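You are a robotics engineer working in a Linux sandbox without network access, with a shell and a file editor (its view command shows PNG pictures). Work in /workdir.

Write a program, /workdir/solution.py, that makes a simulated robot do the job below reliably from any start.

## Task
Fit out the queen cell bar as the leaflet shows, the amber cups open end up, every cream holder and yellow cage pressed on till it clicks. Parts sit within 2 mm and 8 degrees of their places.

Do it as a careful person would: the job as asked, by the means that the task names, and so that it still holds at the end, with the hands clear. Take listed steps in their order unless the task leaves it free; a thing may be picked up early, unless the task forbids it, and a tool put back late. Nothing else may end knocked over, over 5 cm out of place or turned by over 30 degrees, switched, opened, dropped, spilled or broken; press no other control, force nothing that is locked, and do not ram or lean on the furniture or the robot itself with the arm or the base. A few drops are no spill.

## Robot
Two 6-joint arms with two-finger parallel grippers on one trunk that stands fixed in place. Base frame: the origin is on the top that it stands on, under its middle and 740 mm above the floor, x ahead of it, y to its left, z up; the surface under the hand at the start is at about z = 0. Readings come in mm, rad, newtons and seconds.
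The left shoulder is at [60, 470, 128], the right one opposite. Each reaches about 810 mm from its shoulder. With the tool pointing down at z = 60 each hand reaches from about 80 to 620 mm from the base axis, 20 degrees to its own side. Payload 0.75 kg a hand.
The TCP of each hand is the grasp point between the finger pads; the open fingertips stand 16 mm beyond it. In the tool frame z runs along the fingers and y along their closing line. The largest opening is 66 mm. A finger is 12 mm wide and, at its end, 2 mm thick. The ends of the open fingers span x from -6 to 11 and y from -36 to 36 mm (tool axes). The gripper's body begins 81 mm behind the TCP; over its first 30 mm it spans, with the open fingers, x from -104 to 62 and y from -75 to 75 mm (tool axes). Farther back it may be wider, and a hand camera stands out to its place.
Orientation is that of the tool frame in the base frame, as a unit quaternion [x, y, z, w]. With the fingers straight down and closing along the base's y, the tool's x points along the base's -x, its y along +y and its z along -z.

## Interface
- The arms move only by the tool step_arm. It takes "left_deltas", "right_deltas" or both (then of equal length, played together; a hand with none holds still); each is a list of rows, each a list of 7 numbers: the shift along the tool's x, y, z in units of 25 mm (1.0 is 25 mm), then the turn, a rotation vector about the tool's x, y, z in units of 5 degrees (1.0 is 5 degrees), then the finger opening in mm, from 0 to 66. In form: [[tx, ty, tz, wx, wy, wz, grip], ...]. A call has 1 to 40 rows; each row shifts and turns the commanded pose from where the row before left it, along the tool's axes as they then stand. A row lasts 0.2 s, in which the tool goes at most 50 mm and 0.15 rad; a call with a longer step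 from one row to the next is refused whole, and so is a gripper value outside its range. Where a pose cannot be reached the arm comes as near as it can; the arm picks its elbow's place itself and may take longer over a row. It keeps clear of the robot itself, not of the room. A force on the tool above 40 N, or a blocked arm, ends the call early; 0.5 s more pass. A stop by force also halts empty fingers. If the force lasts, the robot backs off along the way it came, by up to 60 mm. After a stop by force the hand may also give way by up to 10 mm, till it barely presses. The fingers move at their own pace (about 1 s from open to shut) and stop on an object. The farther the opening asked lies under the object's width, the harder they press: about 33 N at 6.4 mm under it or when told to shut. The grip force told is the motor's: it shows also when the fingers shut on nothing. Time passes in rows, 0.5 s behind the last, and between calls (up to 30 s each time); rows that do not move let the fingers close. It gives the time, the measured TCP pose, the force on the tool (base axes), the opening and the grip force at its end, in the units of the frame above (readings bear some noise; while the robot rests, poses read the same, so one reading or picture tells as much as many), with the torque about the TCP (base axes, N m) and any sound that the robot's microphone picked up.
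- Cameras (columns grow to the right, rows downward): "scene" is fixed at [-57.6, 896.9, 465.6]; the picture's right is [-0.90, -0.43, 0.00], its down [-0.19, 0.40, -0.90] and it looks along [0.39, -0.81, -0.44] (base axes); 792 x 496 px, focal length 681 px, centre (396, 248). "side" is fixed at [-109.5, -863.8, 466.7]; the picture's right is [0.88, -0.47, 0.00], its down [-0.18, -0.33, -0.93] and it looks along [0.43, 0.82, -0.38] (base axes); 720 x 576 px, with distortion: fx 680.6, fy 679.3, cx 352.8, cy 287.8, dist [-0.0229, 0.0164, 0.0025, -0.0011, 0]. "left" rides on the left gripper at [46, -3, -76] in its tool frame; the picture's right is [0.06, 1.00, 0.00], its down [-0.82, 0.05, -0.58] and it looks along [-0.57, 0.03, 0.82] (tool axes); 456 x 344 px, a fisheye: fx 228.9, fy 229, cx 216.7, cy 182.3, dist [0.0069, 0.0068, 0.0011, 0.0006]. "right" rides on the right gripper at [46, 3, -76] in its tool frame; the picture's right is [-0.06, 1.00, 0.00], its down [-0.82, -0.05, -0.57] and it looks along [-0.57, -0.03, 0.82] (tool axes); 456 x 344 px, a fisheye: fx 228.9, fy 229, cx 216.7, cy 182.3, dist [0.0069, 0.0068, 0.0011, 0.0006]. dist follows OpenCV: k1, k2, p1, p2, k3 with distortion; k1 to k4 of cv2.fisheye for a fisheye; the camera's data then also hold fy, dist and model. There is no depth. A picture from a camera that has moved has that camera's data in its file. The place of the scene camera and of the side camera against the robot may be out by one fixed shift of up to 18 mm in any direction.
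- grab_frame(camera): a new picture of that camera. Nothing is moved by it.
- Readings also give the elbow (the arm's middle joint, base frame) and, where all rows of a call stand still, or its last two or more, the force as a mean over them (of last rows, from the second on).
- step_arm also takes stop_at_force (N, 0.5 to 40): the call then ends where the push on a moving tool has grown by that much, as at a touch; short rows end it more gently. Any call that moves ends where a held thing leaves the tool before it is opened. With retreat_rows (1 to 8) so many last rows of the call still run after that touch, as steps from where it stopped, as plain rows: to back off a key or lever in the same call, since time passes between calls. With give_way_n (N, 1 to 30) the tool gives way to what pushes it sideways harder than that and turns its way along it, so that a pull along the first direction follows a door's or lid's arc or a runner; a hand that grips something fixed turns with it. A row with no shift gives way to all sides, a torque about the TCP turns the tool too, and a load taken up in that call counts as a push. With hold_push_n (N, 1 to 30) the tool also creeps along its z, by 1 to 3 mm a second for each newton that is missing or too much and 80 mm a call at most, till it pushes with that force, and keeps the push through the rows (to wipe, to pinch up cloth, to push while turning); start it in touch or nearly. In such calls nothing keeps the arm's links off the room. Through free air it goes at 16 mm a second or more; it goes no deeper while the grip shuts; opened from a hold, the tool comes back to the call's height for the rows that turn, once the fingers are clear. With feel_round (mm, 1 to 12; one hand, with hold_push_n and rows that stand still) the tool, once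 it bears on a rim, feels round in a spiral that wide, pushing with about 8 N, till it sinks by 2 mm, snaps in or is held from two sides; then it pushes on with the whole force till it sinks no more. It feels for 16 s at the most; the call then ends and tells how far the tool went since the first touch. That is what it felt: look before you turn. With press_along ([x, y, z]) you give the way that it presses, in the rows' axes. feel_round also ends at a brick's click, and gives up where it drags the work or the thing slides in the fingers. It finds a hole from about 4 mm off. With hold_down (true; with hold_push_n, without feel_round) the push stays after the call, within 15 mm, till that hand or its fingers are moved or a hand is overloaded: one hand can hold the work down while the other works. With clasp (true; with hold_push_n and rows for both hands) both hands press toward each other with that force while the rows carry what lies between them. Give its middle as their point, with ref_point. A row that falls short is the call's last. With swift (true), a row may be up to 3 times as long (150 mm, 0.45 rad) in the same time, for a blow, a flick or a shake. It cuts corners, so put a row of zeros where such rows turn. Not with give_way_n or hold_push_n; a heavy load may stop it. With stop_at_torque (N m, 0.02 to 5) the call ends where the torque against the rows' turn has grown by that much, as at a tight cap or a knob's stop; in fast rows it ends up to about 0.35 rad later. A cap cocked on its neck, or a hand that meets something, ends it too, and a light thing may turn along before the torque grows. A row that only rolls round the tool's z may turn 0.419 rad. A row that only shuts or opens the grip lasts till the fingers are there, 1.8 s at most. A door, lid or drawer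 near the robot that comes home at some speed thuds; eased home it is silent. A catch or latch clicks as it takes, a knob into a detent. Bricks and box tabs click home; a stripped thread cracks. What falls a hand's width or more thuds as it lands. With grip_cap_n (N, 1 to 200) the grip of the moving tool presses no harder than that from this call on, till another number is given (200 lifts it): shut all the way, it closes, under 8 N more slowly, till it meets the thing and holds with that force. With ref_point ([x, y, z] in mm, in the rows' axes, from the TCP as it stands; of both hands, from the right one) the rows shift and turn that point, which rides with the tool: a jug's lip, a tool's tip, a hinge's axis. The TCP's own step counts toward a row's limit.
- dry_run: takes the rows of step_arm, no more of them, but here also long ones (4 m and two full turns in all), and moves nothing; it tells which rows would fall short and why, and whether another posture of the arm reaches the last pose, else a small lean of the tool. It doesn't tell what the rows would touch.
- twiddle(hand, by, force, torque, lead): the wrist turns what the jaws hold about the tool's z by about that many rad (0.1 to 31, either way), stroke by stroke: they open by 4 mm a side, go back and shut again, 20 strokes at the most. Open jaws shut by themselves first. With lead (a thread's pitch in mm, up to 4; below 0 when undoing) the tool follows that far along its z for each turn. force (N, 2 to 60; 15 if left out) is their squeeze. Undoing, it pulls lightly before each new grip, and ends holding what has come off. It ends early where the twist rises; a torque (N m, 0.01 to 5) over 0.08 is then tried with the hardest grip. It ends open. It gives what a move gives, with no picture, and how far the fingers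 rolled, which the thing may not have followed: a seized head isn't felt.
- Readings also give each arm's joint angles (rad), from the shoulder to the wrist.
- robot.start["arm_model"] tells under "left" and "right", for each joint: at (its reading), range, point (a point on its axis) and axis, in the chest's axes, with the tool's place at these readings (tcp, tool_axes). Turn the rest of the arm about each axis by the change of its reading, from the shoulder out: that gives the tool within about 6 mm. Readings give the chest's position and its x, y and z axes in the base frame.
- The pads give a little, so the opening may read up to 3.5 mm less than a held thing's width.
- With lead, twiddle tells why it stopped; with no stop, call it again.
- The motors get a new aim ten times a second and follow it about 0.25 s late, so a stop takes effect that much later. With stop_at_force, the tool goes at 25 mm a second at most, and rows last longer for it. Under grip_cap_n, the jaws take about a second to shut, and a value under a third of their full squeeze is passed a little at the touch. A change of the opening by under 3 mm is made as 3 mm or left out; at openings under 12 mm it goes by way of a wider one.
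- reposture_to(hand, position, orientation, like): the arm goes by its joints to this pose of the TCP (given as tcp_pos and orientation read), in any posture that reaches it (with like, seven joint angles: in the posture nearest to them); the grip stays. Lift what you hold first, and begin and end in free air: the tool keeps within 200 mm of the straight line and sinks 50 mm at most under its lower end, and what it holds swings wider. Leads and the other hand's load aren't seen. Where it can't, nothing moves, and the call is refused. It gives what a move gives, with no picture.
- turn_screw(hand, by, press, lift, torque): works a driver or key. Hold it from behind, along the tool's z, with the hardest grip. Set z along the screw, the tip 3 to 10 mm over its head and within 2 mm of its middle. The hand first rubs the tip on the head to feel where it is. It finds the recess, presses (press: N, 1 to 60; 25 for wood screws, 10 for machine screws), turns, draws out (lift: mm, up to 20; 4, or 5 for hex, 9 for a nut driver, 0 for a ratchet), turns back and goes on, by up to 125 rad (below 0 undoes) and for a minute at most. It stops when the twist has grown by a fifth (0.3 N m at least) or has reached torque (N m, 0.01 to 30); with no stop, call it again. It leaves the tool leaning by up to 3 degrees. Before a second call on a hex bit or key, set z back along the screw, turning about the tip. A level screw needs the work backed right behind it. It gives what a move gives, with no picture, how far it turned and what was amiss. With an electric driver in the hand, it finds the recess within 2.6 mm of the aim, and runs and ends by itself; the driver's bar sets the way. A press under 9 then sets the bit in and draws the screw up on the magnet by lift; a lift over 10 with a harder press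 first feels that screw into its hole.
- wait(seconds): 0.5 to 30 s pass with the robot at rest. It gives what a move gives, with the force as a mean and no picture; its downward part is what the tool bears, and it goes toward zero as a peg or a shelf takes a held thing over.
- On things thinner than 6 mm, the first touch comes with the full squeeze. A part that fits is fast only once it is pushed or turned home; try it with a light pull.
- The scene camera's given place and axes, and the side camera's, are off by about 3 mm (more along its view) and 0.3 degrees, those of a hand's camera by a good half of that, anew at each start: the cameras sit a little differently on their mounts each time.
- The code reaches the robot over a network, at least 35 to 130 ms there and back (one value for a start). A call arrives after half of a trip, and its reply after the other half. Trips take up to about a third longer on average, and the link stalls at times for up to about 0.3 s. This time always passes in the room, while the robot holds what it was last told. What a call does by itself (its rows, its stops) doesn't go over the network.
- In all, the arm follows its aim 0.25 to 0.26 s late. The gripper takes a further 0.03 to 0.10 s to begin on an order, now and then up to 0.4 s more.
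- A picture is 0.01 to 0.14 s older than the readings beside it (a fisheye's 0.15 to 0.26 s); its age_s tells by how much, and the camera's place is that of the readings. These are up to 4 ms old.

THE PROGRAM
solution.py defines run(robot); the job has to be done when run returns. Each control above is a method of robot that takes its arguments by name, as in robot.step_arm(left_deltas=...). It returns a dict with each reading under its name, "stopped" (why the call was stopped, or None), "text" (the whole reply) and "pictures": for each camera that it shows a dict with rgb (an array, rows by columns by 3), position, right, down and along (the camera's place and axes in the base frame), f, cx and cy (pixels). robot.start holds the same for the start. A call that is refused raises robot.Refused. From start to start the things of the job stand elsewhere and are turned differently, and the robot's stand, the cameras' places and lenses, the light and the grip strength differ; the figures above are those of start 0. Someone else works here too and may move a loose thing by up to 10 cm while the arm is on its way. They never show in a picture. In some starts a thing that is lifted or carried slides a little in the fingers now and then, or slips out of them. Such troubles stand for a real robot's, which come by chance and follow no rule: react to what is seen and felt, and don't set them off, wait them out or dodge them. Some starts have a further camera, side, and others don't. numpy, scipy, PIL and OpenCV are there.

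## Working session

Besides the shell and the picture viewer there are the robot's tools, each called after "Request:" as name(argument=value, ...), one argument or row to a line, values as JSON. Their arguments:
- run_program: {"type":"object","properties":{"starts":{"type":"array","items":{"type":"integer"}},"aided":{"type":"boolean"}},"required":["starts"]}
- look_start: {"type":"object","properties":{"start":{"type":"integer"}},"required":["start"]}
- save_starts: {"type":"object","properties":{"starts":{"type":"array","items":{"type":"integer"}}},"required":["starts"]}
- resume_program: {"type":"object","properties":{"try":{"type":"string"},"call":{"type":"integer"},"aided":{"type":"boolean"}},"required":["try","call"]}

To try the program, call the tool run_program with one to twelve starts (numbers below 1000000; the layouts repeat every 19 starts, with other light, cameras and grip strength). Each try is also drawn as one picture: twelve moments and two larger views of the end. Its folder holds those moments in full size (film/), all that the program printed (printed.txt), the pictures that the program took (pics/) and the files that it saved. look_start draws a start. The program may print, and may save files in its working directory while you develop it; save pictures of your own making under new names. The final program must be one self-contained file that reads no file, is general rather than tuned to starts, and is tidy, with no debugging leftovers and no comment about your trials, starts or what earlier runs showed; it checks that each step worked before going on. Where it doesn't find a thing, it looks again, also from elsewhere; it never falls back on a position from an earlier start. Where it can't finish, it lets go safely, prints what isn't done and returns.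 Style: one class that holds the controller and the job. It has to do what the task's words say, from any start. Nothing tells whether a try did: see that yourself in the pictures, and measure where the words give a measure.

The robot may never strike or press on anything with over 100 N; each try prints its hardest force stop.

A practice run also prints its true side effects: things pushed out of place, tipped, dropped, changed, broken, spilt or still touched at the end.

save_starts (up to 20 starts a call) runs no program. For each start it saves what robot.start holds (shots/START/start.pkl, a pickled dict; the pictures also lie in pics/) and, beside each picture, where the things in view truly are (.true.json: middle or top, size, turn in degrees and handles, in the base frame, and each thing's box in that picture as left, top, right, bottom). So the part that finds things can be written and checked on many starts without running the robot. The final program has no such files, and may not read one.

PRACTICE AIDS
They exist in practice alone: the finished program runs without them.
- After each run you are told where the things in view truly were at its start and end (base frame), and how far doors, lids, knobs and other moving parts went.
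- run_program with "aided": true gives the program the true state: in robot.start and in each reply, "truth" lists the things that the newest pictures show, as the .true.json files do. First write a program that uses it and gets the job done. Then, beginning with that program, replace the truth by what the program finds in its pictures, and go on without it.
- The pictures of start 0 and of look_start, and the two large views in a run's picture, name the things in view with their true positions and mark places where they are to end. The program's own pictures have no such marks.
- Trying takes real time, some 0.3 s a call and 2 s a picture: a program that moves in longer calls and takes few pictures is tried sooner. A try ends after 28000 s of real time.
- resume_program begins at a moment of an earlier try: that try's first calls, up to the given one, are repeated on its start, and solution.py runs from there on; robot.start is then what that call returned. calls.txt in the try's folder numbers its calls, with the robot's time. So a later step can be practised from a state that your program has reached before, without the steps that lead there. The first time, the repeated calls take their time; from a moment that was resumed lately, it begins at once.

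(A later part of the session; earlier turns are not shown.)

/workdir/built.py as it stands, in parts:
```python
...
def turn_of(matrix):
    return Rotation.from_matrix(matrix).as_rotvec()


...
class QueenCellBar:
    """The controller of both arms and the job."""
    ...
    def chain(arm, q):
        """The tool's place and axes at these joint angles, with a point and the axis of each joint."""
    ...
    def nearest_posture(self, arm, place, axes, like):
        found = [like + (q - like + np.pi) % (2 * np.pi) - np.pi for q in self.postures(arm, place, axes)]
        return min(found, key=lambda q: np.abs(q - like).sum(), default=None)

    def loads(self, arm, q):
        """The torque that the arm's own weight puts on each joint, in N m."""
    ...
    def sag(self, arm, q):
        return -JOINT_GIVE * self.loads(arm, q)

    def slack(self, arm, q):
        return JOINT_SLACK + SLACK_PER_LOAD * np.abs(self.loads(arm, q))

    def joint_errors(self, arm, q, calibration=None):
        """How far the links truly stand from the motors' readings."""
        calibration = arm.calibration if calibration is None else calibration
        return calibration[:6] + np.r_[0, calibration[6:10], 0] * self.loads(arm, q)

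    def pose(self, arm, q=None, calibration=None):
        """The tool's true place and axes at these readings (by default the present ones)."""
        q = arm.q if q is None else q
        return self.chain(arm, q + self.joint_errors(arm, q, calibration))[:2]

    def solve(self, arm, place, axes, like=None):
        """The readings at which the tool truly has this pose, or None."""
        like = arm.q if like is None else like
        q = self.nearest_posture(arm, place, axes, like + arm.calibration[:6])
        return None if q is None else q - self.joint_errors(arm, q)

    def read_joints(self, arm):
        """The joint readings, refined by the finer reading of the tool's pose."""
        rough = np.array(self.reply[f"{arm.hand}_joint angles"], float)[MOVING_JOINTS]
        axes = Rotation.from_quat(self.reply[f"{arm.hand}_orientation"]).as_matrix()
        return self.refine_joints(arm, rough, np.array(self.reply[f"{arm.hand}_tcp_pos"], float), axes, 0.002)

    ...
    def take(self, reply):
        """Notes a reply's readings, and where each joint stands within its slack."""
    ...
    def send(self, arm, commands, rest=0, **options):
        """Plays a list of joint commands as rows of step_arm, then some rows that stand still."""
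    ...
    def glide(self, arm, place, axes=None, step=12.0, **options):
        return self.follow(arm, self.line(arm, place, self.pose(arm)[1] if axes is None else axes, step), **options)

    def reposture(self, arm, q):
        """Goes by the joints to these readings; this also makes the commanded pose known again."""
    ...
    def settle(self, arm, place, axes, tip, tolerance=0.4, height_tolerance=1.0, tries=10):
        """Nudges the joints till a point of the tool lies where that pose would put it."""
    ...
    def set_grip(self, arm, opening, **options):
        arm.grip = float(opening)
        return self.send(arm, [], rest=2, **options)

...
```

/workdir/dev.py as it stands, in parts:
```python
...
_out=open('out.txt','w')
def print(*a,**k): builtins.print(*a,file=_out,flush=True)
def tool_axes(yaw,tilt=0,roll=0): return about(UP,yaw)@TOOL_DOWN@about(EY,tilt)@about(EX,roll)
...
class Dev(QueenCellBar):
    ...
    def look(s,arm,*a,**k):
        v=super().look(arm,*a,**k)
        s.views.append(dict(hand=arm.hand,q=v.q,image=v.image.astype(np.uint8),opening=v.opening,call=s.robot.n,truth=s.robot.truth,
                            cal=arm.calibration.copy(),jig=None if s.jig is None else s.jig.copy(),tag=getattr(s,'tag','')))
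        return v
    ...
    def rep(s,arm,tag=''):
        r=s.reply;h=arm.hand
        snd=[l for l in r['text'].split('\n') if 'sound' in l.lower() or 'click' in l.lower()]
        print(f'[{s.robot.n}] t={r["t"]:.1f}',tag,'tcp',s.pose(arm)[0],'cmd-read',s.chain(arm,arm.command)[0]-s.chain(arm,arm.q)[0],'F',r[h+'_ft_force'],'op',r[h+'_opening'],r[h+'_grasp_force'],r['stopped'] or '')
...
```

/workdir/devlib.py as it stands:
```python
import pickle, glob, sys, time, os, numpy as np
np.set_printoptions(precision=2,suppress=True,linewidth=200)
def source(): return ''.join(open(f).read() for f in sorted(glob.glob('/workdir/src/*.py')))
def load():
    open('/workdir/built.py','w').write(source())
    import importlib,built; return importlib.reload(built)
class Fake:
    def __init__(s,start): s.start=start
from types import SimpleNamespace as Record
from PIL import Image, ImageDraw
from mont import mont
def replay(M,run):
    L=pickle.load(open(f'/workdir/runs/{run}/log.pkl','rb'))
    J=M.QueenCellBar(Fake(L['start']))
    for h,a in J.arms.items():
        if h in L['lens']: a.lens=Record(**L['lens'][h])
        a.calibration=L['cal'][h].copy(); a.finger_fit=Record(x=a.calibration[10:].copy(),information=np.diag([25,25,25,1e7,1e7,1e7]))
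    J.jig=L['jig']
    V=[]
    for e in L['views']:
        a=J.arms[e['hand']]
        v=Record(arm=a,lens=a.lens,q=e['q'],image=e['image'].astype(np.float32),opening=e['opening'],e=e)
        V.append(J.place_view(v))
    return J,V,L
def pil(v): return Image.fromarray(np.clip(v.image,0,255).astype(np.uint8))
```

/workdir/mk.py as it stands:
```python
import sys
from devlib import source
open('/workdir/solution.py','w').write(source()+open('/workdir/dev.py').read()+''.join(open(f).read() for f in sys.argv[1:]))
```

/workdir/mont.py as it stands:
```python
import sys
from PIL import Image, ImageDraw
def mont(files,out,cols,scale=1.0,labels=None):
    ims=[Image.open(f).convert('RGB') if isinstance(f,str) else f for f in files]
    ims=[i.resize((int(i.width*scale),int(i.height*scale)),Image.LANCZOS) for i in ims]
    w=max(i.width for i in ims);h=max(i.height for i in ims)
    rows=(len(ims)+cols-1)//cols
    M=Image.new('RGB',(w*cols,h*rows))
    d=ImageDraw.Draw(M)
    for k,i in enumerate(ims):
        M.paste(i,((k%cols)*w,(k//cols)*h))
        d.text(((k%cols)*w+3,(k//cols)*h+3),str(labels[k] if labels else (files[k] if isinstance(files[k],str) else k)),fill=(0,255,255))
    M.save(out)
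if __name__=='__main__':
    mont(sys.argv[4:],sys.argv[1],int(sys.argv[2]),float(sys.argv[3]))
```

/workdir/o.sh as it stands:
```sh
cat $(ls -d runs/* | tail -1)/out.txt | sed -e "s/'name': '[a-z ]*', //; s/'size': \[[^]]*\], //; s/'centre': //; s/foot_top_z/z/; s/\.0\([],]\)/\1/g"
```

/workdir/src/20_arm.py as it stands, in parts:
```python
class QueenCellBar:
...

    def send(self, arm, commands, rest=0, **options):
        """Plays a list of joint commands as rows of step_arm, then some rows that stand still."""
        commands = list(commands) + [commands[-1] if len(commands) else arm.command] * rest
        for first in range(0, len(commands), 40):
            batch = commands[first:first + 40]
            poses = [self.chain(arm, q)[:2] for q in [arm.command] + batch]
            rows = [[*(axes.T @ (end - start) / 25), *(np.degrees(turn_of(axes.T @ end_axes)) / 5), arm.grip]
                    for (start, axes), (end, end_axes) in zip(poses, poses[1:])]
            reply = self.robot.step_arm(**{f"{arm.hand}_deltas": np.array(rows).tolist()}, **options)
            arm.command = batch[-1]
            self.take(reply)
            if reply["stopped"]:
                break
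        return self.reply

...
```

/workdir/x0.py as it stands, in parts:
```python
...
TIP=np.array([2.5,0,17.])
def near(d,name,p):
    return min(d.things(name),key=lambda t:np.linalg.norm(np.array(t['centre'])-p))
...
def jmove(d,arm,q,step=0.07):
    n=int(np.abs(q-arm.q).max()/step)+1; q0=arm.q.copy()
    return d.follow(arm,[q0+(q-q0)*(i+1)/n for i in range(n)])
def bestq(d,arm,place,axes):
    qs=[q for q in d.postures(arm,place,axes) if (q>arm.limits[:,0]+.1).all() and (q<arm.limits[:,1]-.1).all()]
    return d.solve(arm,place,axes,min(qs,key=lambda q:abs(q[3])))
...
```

Request:
resume_program(
  try="009_start0",
  call=543,
  aided=true,
)

```text
start 0: the program ran to its end; ended at 724 s after 287 calls; force stops 0; side effects: cell cage is still touched; picture: runs/016_start0/film.png
truly, at the start (base frame, mm): amber cell cup middle [529.0, 314.0, 7.0], turned -157.0 degrees; amber cell cup middle [280.0, 326.0, 12.0], turned -144.0 degrees; amber cell cup middle [267.0, 255.0, 12.0], turned -161.0 degrees; amber cell cup middle [240.0, 212.0, 12.0], turned -100.0 degrees; cream cup holder middle [359.0, 495.0, 8.0], turned -147.0 degrees; yellow roller cage middle [276.0, -359.0, 12.0], turned 105.0 degrees; cream cup holder middle [275.0, 463.0, 8.0], turned -74.0 degrees; yellow roller cage middle [422.0, -8.0, 12.0], turned -56.0 degrees; cream cup holder middle [325.0, 227.0, 13.0], turned 38.0 degrees; yellow roller cage middle [443.0, -408.0, 12.0], turned 53.0 degrees; cream cup holder middle [414.0, -68.0, 8.0], turned 120.0 degrees; yellow roller cage middle [374.0, -464.0, 12.0], turned -100.0 degrees; green parts board middle [283.0, 281.0, 3.0], turned -100.0 degrees; leaflet middle [641.0, 43.0, 133.0], turned -99.0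 degrees; peg board middle [360.0, -300.0, 11.0], turned -90.0 degrees
truly, at the end (base frame, mm): amber cell cup middle [529.0, 314.0, 7.0], turned -157.0 degrees; amber cell cup middle [301.0, 76.0, 52.0], turned -143.0 degrees; amber cell cup middle [300.0, 24.0, 51.0], turned -158.0 degrees; amber cell cup middle [300.0, -25.0, 52.0], turned -92.0 degrees; cream cup holder middle [300.0, -25.0, 42.0], turned -149.0 degrees; yellow roller cage middle [303.0, 77.0, 81.0], turned -134.0 degrees; cream cup holder middle [300.0, 25.0, 42.0], turned -73.0 degrees; yellow roller cage middle [378.0, -53.0, 12.0], turned 105.0 degrees; cream cup holder middle [300.0, 75.0, 43.0], turned 38.0 degrees; yellow roller cage middle [280.0, 44.0, 81.0], turned -136.0 degrees; cream cup holder middle [300.0, -75.0, 42.0], turned 122.0 degrees; yellow roller cage middle [374.0, -464.0, 12.0], turned -100.0 degrees; green parts board middle [283.0, 281.0, 3.0], turned -100.0 degrees; leaflet middle [641.0, 43.0, 133.0], turned -99.0 degrees; peg board middle [360.0, -300.0, 11.0], turned -90.0 degrees
```

```bash
cd /workdir && sh o.sh | sed "s/'name': '[a-z ]*', //g; s/'size': \[[^]]*\], //g; s/'yaw': [-0-9]*, //g" | cut -c1-170
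```

```text
q [0.72 0.84 0.7  0.5  1.52 1.69]
q [ 0.91 -0.09  2.15 -0.53  1.45 -0.8 ]
[-0.31  0.33 -0.88]
[35] t=503.5 gripped tcp [ 273.76 -345.43   18.75] cmd-read [-0.36 -1.5  -0.4 ] F [0.9, 2.6, 7.2] op 20.9 33.4 
inhand [ 7.62 -3.54 11.84] {[278, -356, 139], 'tilt': 89, 'z': [125, 154]}
======= [300.   75.   85.5] step
q [ 1.4   0.45  1.41 -1.12  0.81  1.43]
inhand [ 6.63 -1.   11.01] {[299, 77, 169], 'tilt': 1, 'z': [135, 204]}
inhand [ 6.98 -0.17 10.78] {[299, 79, 108], 'tilt': 2, 'z': [74, 143]}
inhand [ 6.67 -0.22 10.66] {[299, 75, 100], 'tilt': 3, 'z': [65, 134]}
inhand [ 6.73 -0.89 10.54] {[300, 74, 94], 'tilt': 2, 'z': [59, 128]}
inhand [ 6.45 -1.38 10.7 ] {[300, 75, 89], 'tilt': 2, 'z': [54, 123]}
[0.43 0.38 0.35]
[72] t=538.1 hover tcp [294.46  72.8   96.48] cmd-read [ 1.87  0.46 20.71] F [0.1, 7, -2] op 20.9 32.9 
inhand [ 6.44 -0.66 11.18] {[300, 75, 85], 'tilt': 2, 'z': [51, 119]}
[75] t=540.1 down tcp [294.73  73.05  94.3 ] cmd-read [ 2.49 -0.22  6.76] F [0.2, -2.4, 2.2] op 20.9 33.2 
    {[300, 75, 82], 'tilt': 1, 'z': [48, 116]}
[78] t=542.1 down tcp [294.81  72.72  93.79] cmd-read [2.4  0.08 4.26] F [-2.2, -4.1, 5.6] op 20.9 32.7 
    {[300, 75, 82], 'tilt': 1, 'z': [48, 116]}
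[81] t=544.1 down tcp [295.23  73.19  93.5 ] cmd-read [ 2.09 -0.43  1.56] F [-2.8, -5.1, 7.2] op 20.9 32.9 
    {[300, 75, 82], 'tilt': 0, 'z': [48, 116]}
[84] t=546.1 down tcp [295.88  73.83  93.33] cmd-read [ 1.59 -1.12 -1.24] F [-2.1, -3.4, 8.6] op 20.9 32.8 
    {[301, 76, 80], 'tilt': 1, 'z': [46, 114]}
[87] t=548.1 down tcp [296.35  73.8   91.68] cmd-read [ 1.2  -1.12 -2.55] F [-3.8, -3.7, 9.8] op 20.9 33.3 
    {[301, 76, 80], 'tilt': 2, 'z': [46, 115]}
[90] t=550.0 down tcp [296.79  74.27  91.59] cmd-read [ 0.89 -1.63 -5.43] F [-2.5, -4.6, 11.5] op 20.9 32.8 
    {[302, 76, 80], 'tilt': 3, 'z': [45, 115]}
[93] t=552.0 down tcp [297.21  74.82  91.13] cmd-read [ 0.59 -2.22 -7.94] F [-2.5, -5, 11.4] op 20.9 33.0 
    {[302, 77, 80], 'tilt': 4, 'z': [45, 115]}
[96] t=554.0 down tcp [298.54  75.27  91.06] cmd-read [ -0.6   -2.74 -10.84] F [-2.4, -6.2, 12.3] op 20.9 32.9 
    {[303, 77, 80], 'tilt': 6, 'z': [44, 115]}
[99] t=556.0 down tcp [299.13  75.53  90.87] cmd-read [ -1.11  -3.03 -13.63] F [-3.2, -5.7, 13.9] op 20.9 32.5 
    {[303, 77, 80], 'tilt': 6, 'z': [44, 115]}
[102] t=558.0 down tcp [299.86  75.87  90.33] cmd-read [ -1.71  -3.41 -16.04] F [-1.5, -3.4, 14.8] op 20.9 32.8 
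    {[304, 78, 80], 'tilt': 8, 'z': [44, 115]}
[105] t=560.0 down tcp [300.58  76.33  90.34] cmd-read [ -2.31  -3.92 -19.03] F [-2.4, -6.3, 15.9] op 20.9 32.4 
    {[305, 78, 80], 'tilt': 9, 'z': [44, 115]}
[108] t=562.0 down tcp [301.69  76.71  89.91] cmd-read [ -3.31  -4.33 -21.54] F [-2.2, -4.6, 17.5] op 20.9 33.2 
    {[306, 79, 80], 'tilt': 10, 'z': [44, 116]}
[111] t=564.0 down tcp [302.32  77.25  89.94] cmd-read [ -3.81  -4.91 -24.54] F [-2, -6, 18.2] op 20.9 32.6 
    {[306, 79, 80], 'tilt': 11, 'z': [44, 116]}
[114] t=565.9 down tcp [303.31  77.32  89.66] cmd-read [ -4.71  -5.03 -27.24] F [-2.3, -5.5, 20] op 20.9 33.3 
    {[307, 79, 80], 'tilt': 12, 'z': [43, 116]}
[117] t=567.9 down tcp [303.89  77.59  89.39] cmd-read [ -5.21  -5.33 -29.94] F [-1.5, -5.2, 21.1] op 20.9 33.6 
    {[308, 79, 80], 'tilt': 13, 'z': [43, 116]}
[120] t=570.0 down tcp [305.01  78.04  89.04] cmd-read [ -6.21  -5.82 -32.54] F [-1, -6.1, 21.8] op 20.9 32.8 
    {[308, 80, 80], 'tilt': 14, 'z': [43, 116]}
[123] t=571.6 relax tcp [304.5   78.12  89.28] cmd-read [-1.67  1.83  7.98] F [-0.2, -2.8, 3.8] op 20.9 32.9 
    {[308, 80, 80], 'tilt': 14, 'z': [44, 117]}
{[303, 77, 81], 'tilt': 5, 'z': [46, 116]} {'centre': [300, 75, 43], 'tilt': 5, 'foot_top_z': [34, 51]} {'centre': [301, 76, 52], 'tilt': 5, 'foot_top_z': [45, 59]}
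q [ 0.39  0.62  1.2  -0.49  1.98  2.55]
[ 1.06  0.88 -3.87]
[155] t=608.1 gripped tcp [ 452.8  -399.69   23.55] cmd-read [ -1.86   3.69 -17.12] F [-1.5, -1.3, 25.7] op 21.3 33.0 
inhand [-1.47  3.88 16.81] {[449, -406, 121], 'tilt': 91, 'z': [107, 135]}
======= [301.   25.   85.5] top
q [ 1.35  0.31  1.53 -0.82  0.84 -1.96]
inhand [-3.27  0.64 15.28] {[296, 25, 165], 'tilt': 179, 'z': [131, 200]}
inhand [-3.5   1.17 15.76] {[297, 25, 104], 'tilt': 179, 'z': [70, 138]}
inhand [-4.01  0.45 15.1 ] {[299, 26, 99], 'tilt': 179, 'z': [65, 133]}
inhand [-3.67  1.12 15.37] {[302, 25, 94], 'tilt': 179, 'z': [60, 128]}
inhand [-3.21  0.24 15.71] {[302, 26, 91], 'tilt': 179, 'z': [57, 125]}
[ 0.13 -0.24 -4.73]
[210] t=662.3 hover tcp [293.41  21.11 103.65] cmd-read [ -4.96  -7.24 -23.77] F [1.9, 1.3, 17.2] op 21.1 32.8 
inhand [-3.65  0.53 15.57] {[301, 25, 90], 'tilt': 179, 'z': [56, 125]}
[213] t=664.3 down tcp [293.35  21.11 103.54] cmd-read [ -5.92  -6.24 -25.3 ] F [0.1, -3.3, 17.6] op 21.1 32.9 
    {[301, 25, 90], 'tilt': 179, 'z': [56, 124]}
[216] t=665.9 relax tcp [293.1   21.76 104.11] cmd-read [-1.5   2.64  8.07] F [-0.2, -1.3, 3.1] op 21.1 32.3 
    {[301, 26, 91], 'tilt': 179, 'z': [57, 125]}
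{[301, 26, 92], 'tilt': 180, 'z': [58, 126]} {'centre': [300, 25, 42], 'tilt': 0, 'foot_top_z': [34, 49]} {'centre': [300, 25, 51], 'tilt': 0, 'foot_top_z': [45, 58]}
[239] t=693.3 press tcp [302.8   24.94 142.93] cmd-read [-1.08 -0.53 -2.81] F [3.1, 6.2, 15] op 0.0 25.7 
    {[303, 28, 91], 'tilt': 179, 'z': [57, 125]}
[242] t=695.3 press tcp [302.49  25.34 142.9 ] cmd-read [-0.78 -0.95 -5.81] F [3, 6.2, 15.2] op 0.0 25.7 
    {[303, 28, 91], 'tilt': 179, 'z': [56, 125]}
[245] t=697.3 press tcp [301.88  25.43 142.9 ] cmd-read [-0.19 -1.06 -8.81] F [1.5, 6.4, 15.9] op 0.0 25.4 
    {[303, 28, 91], 'tilt': 178, 'z': [56, 125]}
[248] t=699.3 press tcp [301.09  26.6  142.78] cmd-read [  0.61  -2.24 -11.71] F [1.4, 5.2, 18.4] op 0.0 24.7 
    {[302, 29, 90], 'tilt': 178, 'z': [56, 125]}
[251] t=701.2 press tcp [300.27  26.79 142.69] cmd-read [  1.42  -2.45 -14.62] F [-0.9, 0.2, 16.9] op 0.0 25.4 
    {[302, 29, 90], 'tilt': 177, 'z': [56, 125]}
[254] t=703.2 press tcp [299.79  28.24 142.46] cmd-read [  1.91  -3.93 -17.41] F [1.1, 6.4, 20.7] op 0.0 25.7 
    {[302, 30, 90], 'tilt': 176, 'z': [55, 125]}
[257] t=705.2 press tcp [297.62  29.74 141.71] cmd-read [  4.12  -5.44 -19.61] F [0, 4.1, 24.5] op 0.0 25.5 
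    {[300, 31, 89], 'tilt': 175, 'z': [54, 124]}
[260] t=707.2 press tcp [297.52  30.33 140.8 ] cmd-read [  4.22  -6.03 -21.71] F [0.7, 5.2, 23.4] op 0.0 25.2 
    {[300, 31, 89], 'tilt': 174, 'z': [53, 124]}
[263] t=709.2 press tcp [297.44  30.93 140.78] cmd-read [  4.31  -6.65 -24.71] F [2, 7.1, 25.4] op 0.0 25.5 
    {[301, 32, 89], 'tilt': 173, 'z': [53, 124]}
[266] t=711.2 press tcp [297.54  31.41 140.76] cmd-read [  4.21  -7.15 -27.71] F [2.2, 8.1, 28] op 0.0 25.4 
    {[301, 32, 88], 'tilt': 173, 'z': [53, 124]}
[269] t=713.2 press tcp [297.57  33.08 140.93] cmd-read [  4.22  -8.84 -30.9 ] F [1.6, 8.2, 30] op 0.0 25.3 
    {[300, 33, 88], 'tilt': 171, 'z': [53, 124]}
[272] t=715.2 press tcp [289.56  37.53 139.11] cmd-read [ 12.32 -13.34 -32.01] F [-0.2, 8.2, 27.6] op 0.0 25.5 
    {[293, 37, 88], 'tilt': 162, 'z': [51, 124]}
[275] t=717.2 press tcp [262.4   47.15 125.96] cmd-read [ 39.72 -22.92 -21.51] F [-7.6, 8.3, 20.6] op 0.0 25.7 
    {[281, 41, 83], 'tilt': 142, 'z': [47, 118]}
[278] t=719.1 press tcp [262.26  49.24 125.12] cmd-read [ 39.92 -25.04 -23.71] F [-5.9, 11.9, 22] op 0.0 25.5 
    {[281, 42, 82], 'tilt': 140, 'z': [47, 117]}
[281] t=721.1 press tcp [262.2   51.01 124.5 ] cmd-read [ 40.02 -26.82 -26.11] F [-7.8, 10.5, 22.2] op 0.0 25.9 
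    {[281, 43, 82], 'tilt': 139, 'z': [47, 116]}
[284] t=723.1 press tcp [261.17  52.83 123.09] cmd-read [ 41.11 -28.66 -27.71] F [-6, 16.3, 25.4] op 0.0 25.6 
    {[280, 44, 81], 'tilt': 137, 'z': [46, 115]}
Traceback (most recent call last):
  File "solution.py", line 593, in run
    try: experiment(d)
         ~~~~~~~~~~^^^
  File "solution.py", line 732, in experiment
    arm.bias[:]=0; d.glide(arm,P+[0,0,30],R,step=5); d.look(arm); print(near(d,'cage',S))
                   ~~~~~~~^^^^^^^^^^^^^^^^^^^^^^^^^
  File "solution.py", line 269, in glide
    return self.follow(arm, self.line(arm, place, self.pose(arm)[1] if axes is None else axes, step), **options)
           ~~~~~~~~~~~^^^^^^^^^^^^^^^^^^^^^^^^^^^^^^^^^^^^^^^^^^^^^^^^^^^^^^^^^^^^^^^^^^^^^^^^^^^^^^^^^^^^^^^^^^
  File "solution.py", line 252, in follow
    return self.send(arm, [self.aim_for(arm, q, q - arm.q) for q in path], **options)
           ~~~~~~~~~^^^^^^^^^^^^^^^^^^^^^^^^^^^^^^^^^^^^^^^^^^^^^^^^^^^^^^^^^^^^^^^^^
  File "solution.py", line 238, in send
    reply = self.robot.step_arm(**{f"{arm.hand}_deltas": np.array(rows).tolist()}, **options)
  File "solution.py", line 567, in g
    rep=f(**k); s.n+=1
Refused: row 1 steps farther than a row can; nothing moved
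```

```bash
cd /workdir && cat > wr.py <<'E'
from devlib import *
from scipy.optimize import least_squares
M=load()
L=pickle.load(open('runs/005_start1/log.pkl','rb'))
J=M.QueenCellBar(Fake(L[0]))
for h,a in J.arms.items():
    D=[]
    for e in L[3:]:
        if e['tag']!='j': continue
        J.reply=e;q=J.read_joints(a);c=J.nearest_posture(a,*e['cmd'][h],q)
        if np.abs(c-q).max()>.08: continue
        p,R,P,A=J.chain(a,q)
        if len(D) and np.abs(D[-1][-1]-c).max()<1e-9: continue
        D.append((np.cross(A,p-P)/1000,A,c-q,J.loads(a,q),np.array(e.get(h+'_mean force',e[h+'_ft_force'])),np.array(e[h+'_moment']),c))
    for seg in (D[1:40],D[41:80]):
        X=np.array([np.r_[d[2]*1e3,1] for d in seg]);Y=np.array([np.r_[d[4],d[5]] for d in seg])
        W=np.linalg.lstsq(X,Y,rcond=None)[0];print(h,len(seg),'res',(Y-X@W).std(0),'sd',Y.std(0))
        Jv,A=seg[5][:2]
        print('tau per mrad (rows: lag joint)\n',(W[:6,:3]@Jv.T+W[:6,3:]@A.T)*1e3)
E
python3 wr.py
```

```text
left 39 res [1.01 1.71 0.56 0.04 0.05 0.04] sd [3.47 6.27 1.74 0.05 0.07 0.07]
tau per mrad (rows: lag joint)
 [[ -37.32  -16.93  -29.99  -16.15  -17.2    -0.73]
 [   3.95  -29.01   71.84    3.28   80.25    0.91]
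 [ -21.11 -133.23 -226.16   -9.28 -131.42   -0.1 ]
 [ -19.14  -46.08  -42.15  -25.91  -13.42   -3.31]
 [ -13.7  -133.49 -275.08   -9.68 -174.04   -1.14]
 [   2.95    6.42   19.12   -4.34   13.69   -8.72]]
left 39 res [1.1  0.76 0.55 0.05 0.05 0.04] sd [2.83 2.32 1.65 0.06 0.07 0.07]
tau per mrad (rows: lag joint)
 [[ -21.39   -3.96   12.84  -18.28    7.05   -1.45]
 [  10.26  -49.15   13.73    3.65   43.38   -2.14]
 [ -32.51  -62.29 -194.08   26.66  -83.47   -1.22]
 [  16.24    7.31   31.78  -17.24   13.2    -7.53]
 [ -20.72  -13.86  -86.81    6.44  -52.73   -4.86]
 [   4.83   -3.45  -20.63   -2.29   -9.91   -8.3 ]]
right 39 res [1.36 2.33 0.75 0.05 0.05 0.04] sd [2.37 4.44 1.6  0.06 0.06 0.06]
tau per mrad (rows: lag joint)
 [[ -32.57   38.68   71.54  -14.87   42.27   -2.53]
 [   1.38  -49.06   31.13    1.18   53.82    0.75]
 [  13.83 -105.36 -167.33    5.95  -97.04    0.69]
 [   5.44   23.33   40.2    -6.72   26.25   -0.45]
 [  17.96  -94.28 -236.46    7.69 -164.23   -0.64]
 [   1.93    8.5    13.05   -5.08   10.7    -9.84]]
right 39 res [1.48 1.4  0.54 0.06 0.06 0.03] sd [2.85 2.66 1.13 0.07 0.08 0.05]
tau per mrad (rows: lag joint)
 [[ -34.52    6.72    7.2   -22.49    1.82    2.33]
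 [  -2.43  -32.15   68.97   -3.93   69.53   -0.95]
 [  -5.83  -43.54 -147.94    1.87  -56.63   -4.46]
 [   4.5    -8.7    -3.24   -8.34    5.86   -0.83]
 [   3.19   -9.07  -94.87    0.11  -68.05   -3.21]
 [   7.69   -1.02  -13.34    2.47   -7.08   -6.58]]
```

```bash
cd /workdir && cat > x1.py <<'E'
C=np.array([23.3,3.8,4.4,100,27,96])*1e-3
def top_press(d,arm,S,R,tipp):
    P=S-R@tipp
    d.glide(arm,P+[0,0,12],R,step=5); d.settle(arm,P+[0,0,8],R,tipp,0.7); d.glide(arm,P+[0,0,3],R,step=2); d.settle(arm,P+[0,0,3],R,tipp,0.4); d.look(arm)
    bias=arm.bias.copy(); q0=d.solve(arm,P+[0,0,3],R); down=d.solve(arm,P,R)-q0
    for F in np.arange(0,40,3.):
        here,ax,pts,ja=d.chain(arm,arm.q+d.joint_errors(arm,arm.q)); tip=here+ax@tipp
        q=d.solve(arm,np.r_[S[:2],tip[2]-1]-R@tipp,R)
        push=C*(np.cross(ja,tip-pts)@[0,0,-F/1000])
        cmd=q+d.sag(arm,q)+bias+push+np.clip((q-arm.q)/1e-3,-1,1)*d.slack(arm,q)*.7
        d.send(arm,[cmd],rest=2); p,ax=d.pose(arm)
        print(F,'tip',p+ax@tipp,'rot',np.degrees(turn_of(ax@R.T)),d.reply[arm.hand+'_mean force'],end='');d.look(arm); t=near(d,'cage',S);print(t['centre'],t['tilt'],t['foot_top_z'],near(d,'holder',S)['tilt'])
        if d.reply[arm.hand+'_ft_force'][2]>32: break
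    arm.bias=bias; d.send(arm,[arm.q+d.sag(arm,arm.q)+bias]); d.rep(arm,'relax'); arm.bias=bias
    d.glide(arm,P+[0,0,20],R,step=4); d.look(arm); print(near(d,'cage',S),near(d,'holder',S),near(d,'amber',S))
def experiment(d):
    L=pickle.load(open('/workdir/cal0.pkl','rb'))
    for h,a in d.arms.items(): a.calibration=L['cal'][h].copy(); a.finger_fit=True
    arm=d.arms['right']; S=np.array([300,75,116.]); axes=d.pose(arm)[1]
    d.set_grip(arm,32); d.look(arm); print(near(d,'cage',S))
    d.take(d.robot.step_arm(**{arm.hand+'_deltas':[[*(axes.T@[0,0,.4]),0,0,0,32]]*6})); d.reposture(arm,arm.q); d.look(arm); print(near(d,'cage',S))
    jmove(d,arm,bestq(d,arm,np.array([250,-380,250.]),tool_axes(0)))
    arm=d.arms['left']; d.reposture(arm,arm.q); arm.grip=0; R=tool_axes(-20)
    jmove(d,arm,bestq(d,arm,S+[0,0,70],R))
    top_press(d,arm,S,R,TIP)
E
sed -i 's/^def print(\*a,\*\*k): builtins.print(\*a,file/def print(*a,**k): builtins.print(*a,**k,file/' dev.py; python3 mk.py x0.py x1.py; sed -n 617,619p runs/016_start0/calls.txt
```

```text
617 538.9 s grab_frame
618 540.1 s step_arm
619 540.9 s step_arm
```

Request:
resume_program(
  try="016_start0",
  call=619,
  aided=true,
)

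```text
start 0: the program ran to its end; ended at 546 s after 8 calls; force stops 0; side effects: none; picture: runs/017_start0/film.png
truly, at the start (base frame, mm): amber cell cup middle [529.0, 314.0, 7.0], turned -157.0 degrees; amber cell cup middle [280.0, 326.0, 12.0], turned -144.0 degrees; amber cell cup middle [267.0, 255.0, 12.0], turned -161.0 degrees; amber cell cup middle [240.0, 212.0, 12.0], turned -100.0 degrees; cream cup holder middle [359.0, 495.0, 8.0], turned -147.0 degrees; yellow roller cage middle [276.0, -359.0, 12.0], turned 105.0 degrees; cream cup holder middle [275.0, 463.0, 8.0], turned -74.0 degrees; yellow roller cage middle [422.0, -8.0, 12.0], turned -56.0 degrees; cream cup holder middle [325.0, 227.0, 13.0], turned 38.0 degrees; yellow roller cage middle [443.0, -408.0, 12.0], turned 53.0 degrees; cream cup holder middle [414.0, -68.0, 8.0], turned 120.0 degrees; yellow roller cage middle [374.0, -464.0, 12.0], turned -100.0 degrees; green parts board middle [283.0, 281.0, 3.0], turned -100.0 degrees; leaflet middle [641.0, 43.0, 133.0], turned -99.0 degrees; peg board middle [360.0, -300.0, 11.0], turned -90.0 degrees
truly, at the end (base frame, mm): amber cell cup middle [529.0, 314.0, 7.0], turned -157.0 degrees; amber cell cup middle [300.0, 75.0, 52.0], turned -143.0 degrees; amber cell cup middle [300.0, 25.0, 52.0], turned -166.0 degrees; amber cell cup middle [300.0, -25.0, 52.0], turned -92.0 degrees; cream cup holder middle [300.0, -25.0, 42.0], turned -149.0 degrees; yellow roller cage middle [300.0, 76.0, 80.0], turned -133.0 degrees; cream cup holder middle [300.0, 25.0, 42.0], turned -73.0 degrees; yellow roller cage middle [378.0, -53.0, 12.0], turned 105.0 degrees; cream cup holder middle [300.0, 75.0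, 42.0], turned 38.0 degrees; yellow roller cage middle [443.0, -408.0, 12.0], turned 53.0 degrees; cream cup holder middle [300.0, -75.0, 42.0], turned 122.0 degrees; yellow roller cage middle [374.0, -464.0, 12.0], turned -100.0 degrees; green parts board middle [283.0, 281.0, 3.0], turned -100.0 degrees; leaflet middle [641.0, 43.0, 133.0], turned -99.0 degrees; peg board middle [360.0, -300.0, 11.0], turned -90.0 degrees
```

```bash
cd /workdir && sh o.sh | sed "s/'name': '[a-z ]*', //g; s/'size': \[[^]]*\], //g; s/'yaw': [-0-9]*, //g" | cut -c1-220
```

```text
{[300, 76, 80], 'tilt': 0, 'z': [46, 114]}
{[300, 76, 80], 'tilt': 0, 'z': [46, 114]}
Traceback (most recent call last):
  File "solution.py", line 593, in run
    try: experiment(d)
         ~~~~~~~~~~^^^
  File "solution.py", line 718, in experiment
    jmove(d,arm,bestq(d,arm,np.array([250,-380,250.]),tool_axes(0)))
    ~~~~~^^^^^^^^^^^^^^^^^^^^^^^^^^^^^^^^^^^^^^^^^^^^^^^^^^^^^^^^^^^
  File "solution.py", line 674, in jmove
    return d.follow(arm,[q0+(q-q0)*(i+1)/n for i in range(n)])
           ~~~~~~~~^^^^^^^^^^^^^^^^^^^^^^^^^^^^^^^^^^^^^^^^^^^
  File "solution.py", line 252, in follow
    return self.send(arm, [self.aim_for(arm, q, q - arm.q) for q in path], **options)
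           ~~~~~~~~~^^^^^^^^^^^^^^^^^^^^^^^^^^^^^^^^^^^^^^^^^^^^^^^^^^^^^^^^^^^^^^^^^
  File "solution.py", line 238, in send
    reply = self.robot.step_arm(**{f"{arm.hand}_deltas": np.array(rows).tolist()}, **options)
  File "solution.py", line 567, in g
    rep=f(**k); s.n+=1
Refused: row 1 steps farther than a row can; nothing moved
```

```bash
cd /workdir && python3 - <<'E'
s=open('src/20_arm.py').read()
s=s.replace('''        commands = list(commands) + [commands[-1] if len(commands) else arm.command] * rest
''','''        knots = [arm.command, *commands]
        commands = [q for a, b in zip(knots, knots[1:]) for q in self.between(arm, a, b)] + [knots[-1]] * rest
''')
s=s.replace('''    def send(self''','''    def between(self, arm, start, end, step=30.0):
        """Joint angles evenly spaced from start to end, each a short row from the one before."""
        swing = np.abs(end - start)
        length = np.linalg.norm(self.chain(arm, end)[0] - self.chain(arm, start)[0])
        count = int(max(length / step, swing.sum() / 0.14, swing[:3].max() / 0.06)) + 1
        return list(np.linspace(start, end, count + 1)[1:])

    def send(self''')
open('src/20_arm.py','w').write(s)
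E
python3 mk.py x0.py x1.py
```

```text
(no output)
```

Request:
resume_program(
  try="016_start0",
  call=619,
  aided=true,
)

```text
start 0: the program ran to its end; ended at 594 s after 53 calls; force stops 0; side effects: none; picture: runs/018_start0/film.png
truly, at the start (base frame, mm): amber cell cup middle [529.0, 314.0, 7.0], turned -157.0 degrees; amber cell cup middle [280.0, 326.0, 12.0], turned -144.0 degrees; amber cell cup middle [267.0, 255.0, 12.0], turned -161.0 degrees; amber cell cup middle [240.0, 212.0, 12.0], turned -100.0 degrees; cream cup holder middle [359.0, 495.0, 8.0], turned -147.0 degrees; yellow roller cage middle [276.0, -359.0, 12.0], turned 105.0 degrees; cream cup holder middle [275.0, 463.0, 8.0], turned -74.0 degrees; yellow roller cage middle [422.0, -8.0, 12.0], turned -56.0 degrees; cream cup holder middle [325.0, 227.0, 13.0], turned 38.0 degrees; yellow roller cage middle [443.0, -408.0, 12.0], turned 53.0 degrees; cream cup holder middle [414.0, -68.0, 8.0], turned 120.0 degrees; yellow roller cage middle [374.0, -464.0, 12.0], turned -100.0 degrees; green parts board middle [283.0, 281.0, 3.0], turned -100.0 degrees; leaflet middle [641.0, 43.0, 133.0], turned -99.0 degrees; peg board middle [360.0, -300.0, 11.0], turned -90.0 degrees
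truly, at the end (base frame, mm): amber cell cup middle [529.0, 314.0, 7.0], turned -157.0 degrees; amber cell cup middle [300.0, 75.0, 51.0], turned -143.0 degrees; amber cell cup middle [300.0, 25.0, 52.0], turned -166.0 degrees; amber cell cup middle [300.0, -25.0, 52.0], turned -92.0 degrees; cream cup holder middle [300.0, -25.0, 42.0], turned -149.0 degrees; yellow roller cage middle [300.0, 75.0, 79.0], turned -133.0 degrees; cream cup holder middle [300.0, 25.0, 42.0], turned -73.0 degrees; yellow roller cage middle [378.0, -53.0, 12.0], turned 105.0 degrees; cream cup holder middle [300.0, 75.0, 42.0], turned 38.0 degrees; yellow roller cage middle [443.0, -408.0, 12.0], turned 53.0 degrees; cream cup holder middle [300.0, -75.0, 42.0], turned 122.0 degrees; yellow roller cage middle [374.0, -464.0, 12.0], turned -100.0 degrees; green parts board middle [283.0, 281.0, 3.0], turned -100.0 degrees; peg board middle [360.0, -300.0, 11.0], turned -90.0 degrees; leaflet middle [641.0, 43.0, 133.0], turned -99.0 degrees
```

```bash
cd /workdir && sh o.sh | sed "s/'name': '[a-z ]*', //g; s/'size': \[[^]]*\], //g; s/'yaw': [-0-9]*, //g" | cut -c1-220
```

```text
{[300, 76, 80], 'tilt': 0, 'z': [46, 114]}
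{[300, 76, 80], 'tilt': 0, 'z': [46, 114]}
0.0 tip [299.92  74.84 116.16] rot [-0.15  0.03  0.01] [4.1, -6.97, 1.6][300, 76, 80] 0 [46, 114] 0
3.0 tip [299.61  75.36 113.87] rot [-0.08  0.07  0.01] [1.3, -1.68, 3.85][300, 75, 80] 0 [46, 114] 0
6.0 tip [299.61  75.18 113.77] rot [ 0.07  0.13 -0.  ] [-3.43, 5.41, 5.95][300, 75, 80] 0 [46, 114] 0
9.0 tip [299.61  75.06 113.67] rot [0.01 0.13 0.  ] [0.87, -2.03, 11.12][300, 75, 80] 0 [46, 114] 0
12.0 tip [299.51  75.16 113.57] rot [-0.06  0.09  0.  ] [1.19, -1.91, 13.68][300, 75, 80] 0 [46, 114] 0
      >> 32 heard: snap
15.0 tip [299.43  74.73 112.57] rot [-0.09  0.08 -0.01] [0.81, -1.82, 17.85][300, 75, 79] 0 [45, 113] 0
18.0 tip [299.31  74.75 112.47] rot [-0.05  0.11 -0.02] [0.28, -1.67, 22.7][300, 75, 79] 0 [45, 113] 0
21.0 tip [299.32  74.74 112.38] rot [-0.09  0.07 -0.08] [-0.07, -1.24, 24.21][300, 75, 79] 0 [45, 113] 0
24.0 tip [299.32  74.84 112.39] rot [-0.09  0.08 -0.02] [-0.41, -0.64, 26.84][300, 75, 79] 0 [45, 113] 0
27.0 tip [299.24  75.26 112.29] rot [ 0.02  0.05 -0.03] [-1.02, 0.13, 29.77][300, 75, 79] 0 [45, 113] 0
30.0 tip [299.56  74.52 112.27] rot [-0.17 -0.09 -0.05] [1.94, -4.67, 34.91][300, 75, 79] 0 [45, 113] 0
[50] t=591.6 relax tcp [301.49  73.71 129.68] cmd-read [ 0.87 -1.84  9.11] F [0.9, -2.3, 4.4] op 0.0 0.0 
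{[300, 75, 79], 'tilt': 0, 'z': [45, 113]} {'centre': [300, 75, 42], 'tilt': 0, 'foot_top_z': [34, 50]} {'centre': [300, 75, 51], 'tilt': 0, 'foot_top_z': [45, 58]}
```

```bash
cd /workdir && ls && wc -l src/* *.py && cat src/10_head.py
```

```text
D1.pkl
D2.pkl
D3.pkl
S.pkl
built.py
cal0.pkl
cal1.py
cal2.py
cal3.py
cal4.py
dev.py
devlib.py
dv.py
e1.py
e2.py
e3.py
fg.py
fg2.py
fr.py
fr2.py
jig0.py
jig1.py
jig2.py
kin.py
lib0.py
lib1.py
mk.py
mont.py
o.sh
pics
runs
shots
solution.py
src
start0
sv.py
top.py
v
wr.py
x0.py
x1.py
   103 src/10_head.py
   212 src/20_arm.py
   243 src/30_view.py
   550 built.py
    57 cal1.py
    29 cal2.py
    39 cal3.py
    11 cal4.py
    45 dev.py
    25 devlib.py
    18 dv.py
    29 e1.py
    18 e2.py
    18 e3.py
    20 fg.py
    14 fg2.py
    27 fr.py
    17 fr2.py
    50 jig0.py
    96 jig1.py
    32 jig2.py
    14 kin.py
    46 lib0.py
    26 lib1.py
     3 mk.py
    15 mont.py
   729 solution.py
    10 sv.py
    18 top.py
    19 wr.py
   101 x0.py
    25 x1.py
  2659 total
"""Fits out the queen cell bar: holders on the studs, cups in the holders, cages over the cups."""
import itertools
from types import SimpleNamespace as Record

import cv2
import numpy as np
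from scipy import ndimage
from scipy.spatial.transform import Rotation

HANDS = ("left", "right")
MOVING_JOINTS = [0, 1, 3, 4, 5, 6]
EX, EY, UP = np.eye(3)
TOOL_DOWN = np.diag([-1.0, 1.0, -1.0])

# The arm: masses in kg, give of the joints in rad per N m, their slack in rad (bare, per N m).
LINK_MASSES = (0.8, 0.7, 0.8)
JOINT_GIVE = np.array([0.0, 3.4, 2.8, 0.0, 0.0, 0.0]) * 1e-3
JOINT_SLACK = np.array([4.8, 2.5, 6.8, 2.2, 1.5, 4.0]) * 1e-3
SLACK_PER_LOAD = np.array([0.0, 1.35, 0.0, 0.0, 0.0, 0.0]) * 1e-3
# Spread of the calibration's unknowns: joint offsets, joint flex, camera shift, camera turn.
CALIBRATION_SPREAD = np.r_[0.02, 0.02, 0.02, 0.05, 0.05, 0.07, 0.001, 0.002, 0.005, 0.005,
                           [2.0] * 3, [0.004] * 3]

# One finger's outline as its camera sees it (tool frame, y from the pad's face, mm):
# outer knuckle, near corner of the tip, far corner of the tip, far edge of the pad.
FINGER_OUTLINE = np.array([[17.6, 19.3, -30.5], [7.6, 0.0, 18.0], [-2.0, 0.0, 18.0], [-20.6, 4.5, -43.3]])

# The jig in its own frame (y along the bar), as boxes: y of the middle, half x, half y, foot, top.
JIG_FOOT = 0.9
SOCKET_YS = (-75.0, -25.0, 25.0, 75.0)
JIG_BOXES = np.array([[0, 34.3, 144.1, 0, 19.3], [0, 13.1, 129.7, 19.3, 31.6]]
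                     + [[y, 12.3, 12.35, 31.6, 32.8] for y in SOCKET_YS]
                     + [[y, 27.8, 7.8, 32.5, 34.5] for y in (-116, 116)]) + [0, 0, 0, JIG_FOOT, JIG_FOOT]
PLATE_TOP = JIG_BOXES[2, 4]


def unit(v):
    v = np.asarray(v, float)
    return v / np.maximum(np.linalg.norm(v, axis=-1, keepdims=True), 1e-12)


def turn(vector):
    """The rotation matrix of a rotation vector."""
    return cv2.Rodrigues(np.asarray(vector, float))[0]


def turn_of(matrix):
    return Rotation.from_matrix(matrix).as_rotvec()


def about(axis, degrees):
    return turn(np.radians(degrees) * np.asarray(axis, float))


def angle_between(a, b):
    return np.degrees(np.arccos(np.clip(np.dot(unit(a), unit(b)), -1, 1)))


def nearest_rotation(matrix):
    u, _, vt = np.linalg.svd(np.asarray(matrix, float))
    return u @ vt


def jacobian(function, x, steps):
    """The function's value at x and its derivatives by forward differences."""
    value = function(x)
    columns = [(function(x + step * e) - value) / step for step, e in zip(steps, np.eye(len(x)))]
    return value, np.array(columns).T


def sample(image, pixels, interpolation=cv2.INTER_LINEAR):
    pixels = np.asarray(pixels, np.float32)
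    return cv2.remap(image, pixels[..., 0], pixels[..., 1], interpolation)


def to_pixels(lens, points):
    """Projects points of the camera's frame through a fisheye."""
    radius = np.maximum(np.hypot(points[..., 0], points[..., 1]), 1e-9)
    theta = np.arctan2(radius, points[..., 2])
    bent = theta * np.polyval([*lens.dist[::-1], 1.0], theta ** 2)
    return points[..., :2] * (bent / radius)[..., None] * lens.focal + lens.centre


def to_rays(lens, pixels):
    flat = (np.asarray(pixels, float) - lens.centre) / lens.focal
    bent = np.maximum(np.linalg.norm(flat, axis=-1), 1e-9)
    theta = bent
    for _ in range(8):
        theta = bent / np.polyval([*lens.dist[::-1], 1.0], theta ** 2)
    return np.concatenate([flat * (np.sin(theta) / bent)[..., None], np.cos(theta)[..., None]], -1)


def rays_hit_box(points, eye, low, high):
    """Tells for each point whether the box lies between it and the eye."""
    way = eye - points + 1e-9
    first, second = (low - points) / way, (high - points) / way
    enter, leave = np.minimum(first, second).max(1), np.maximum(first, second).min(1)
    return (enter < leave) & (leave > 0) & (enter < 1)


class Setback(Exception):
    """A step did not work; the job looks again and goes on."""
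```

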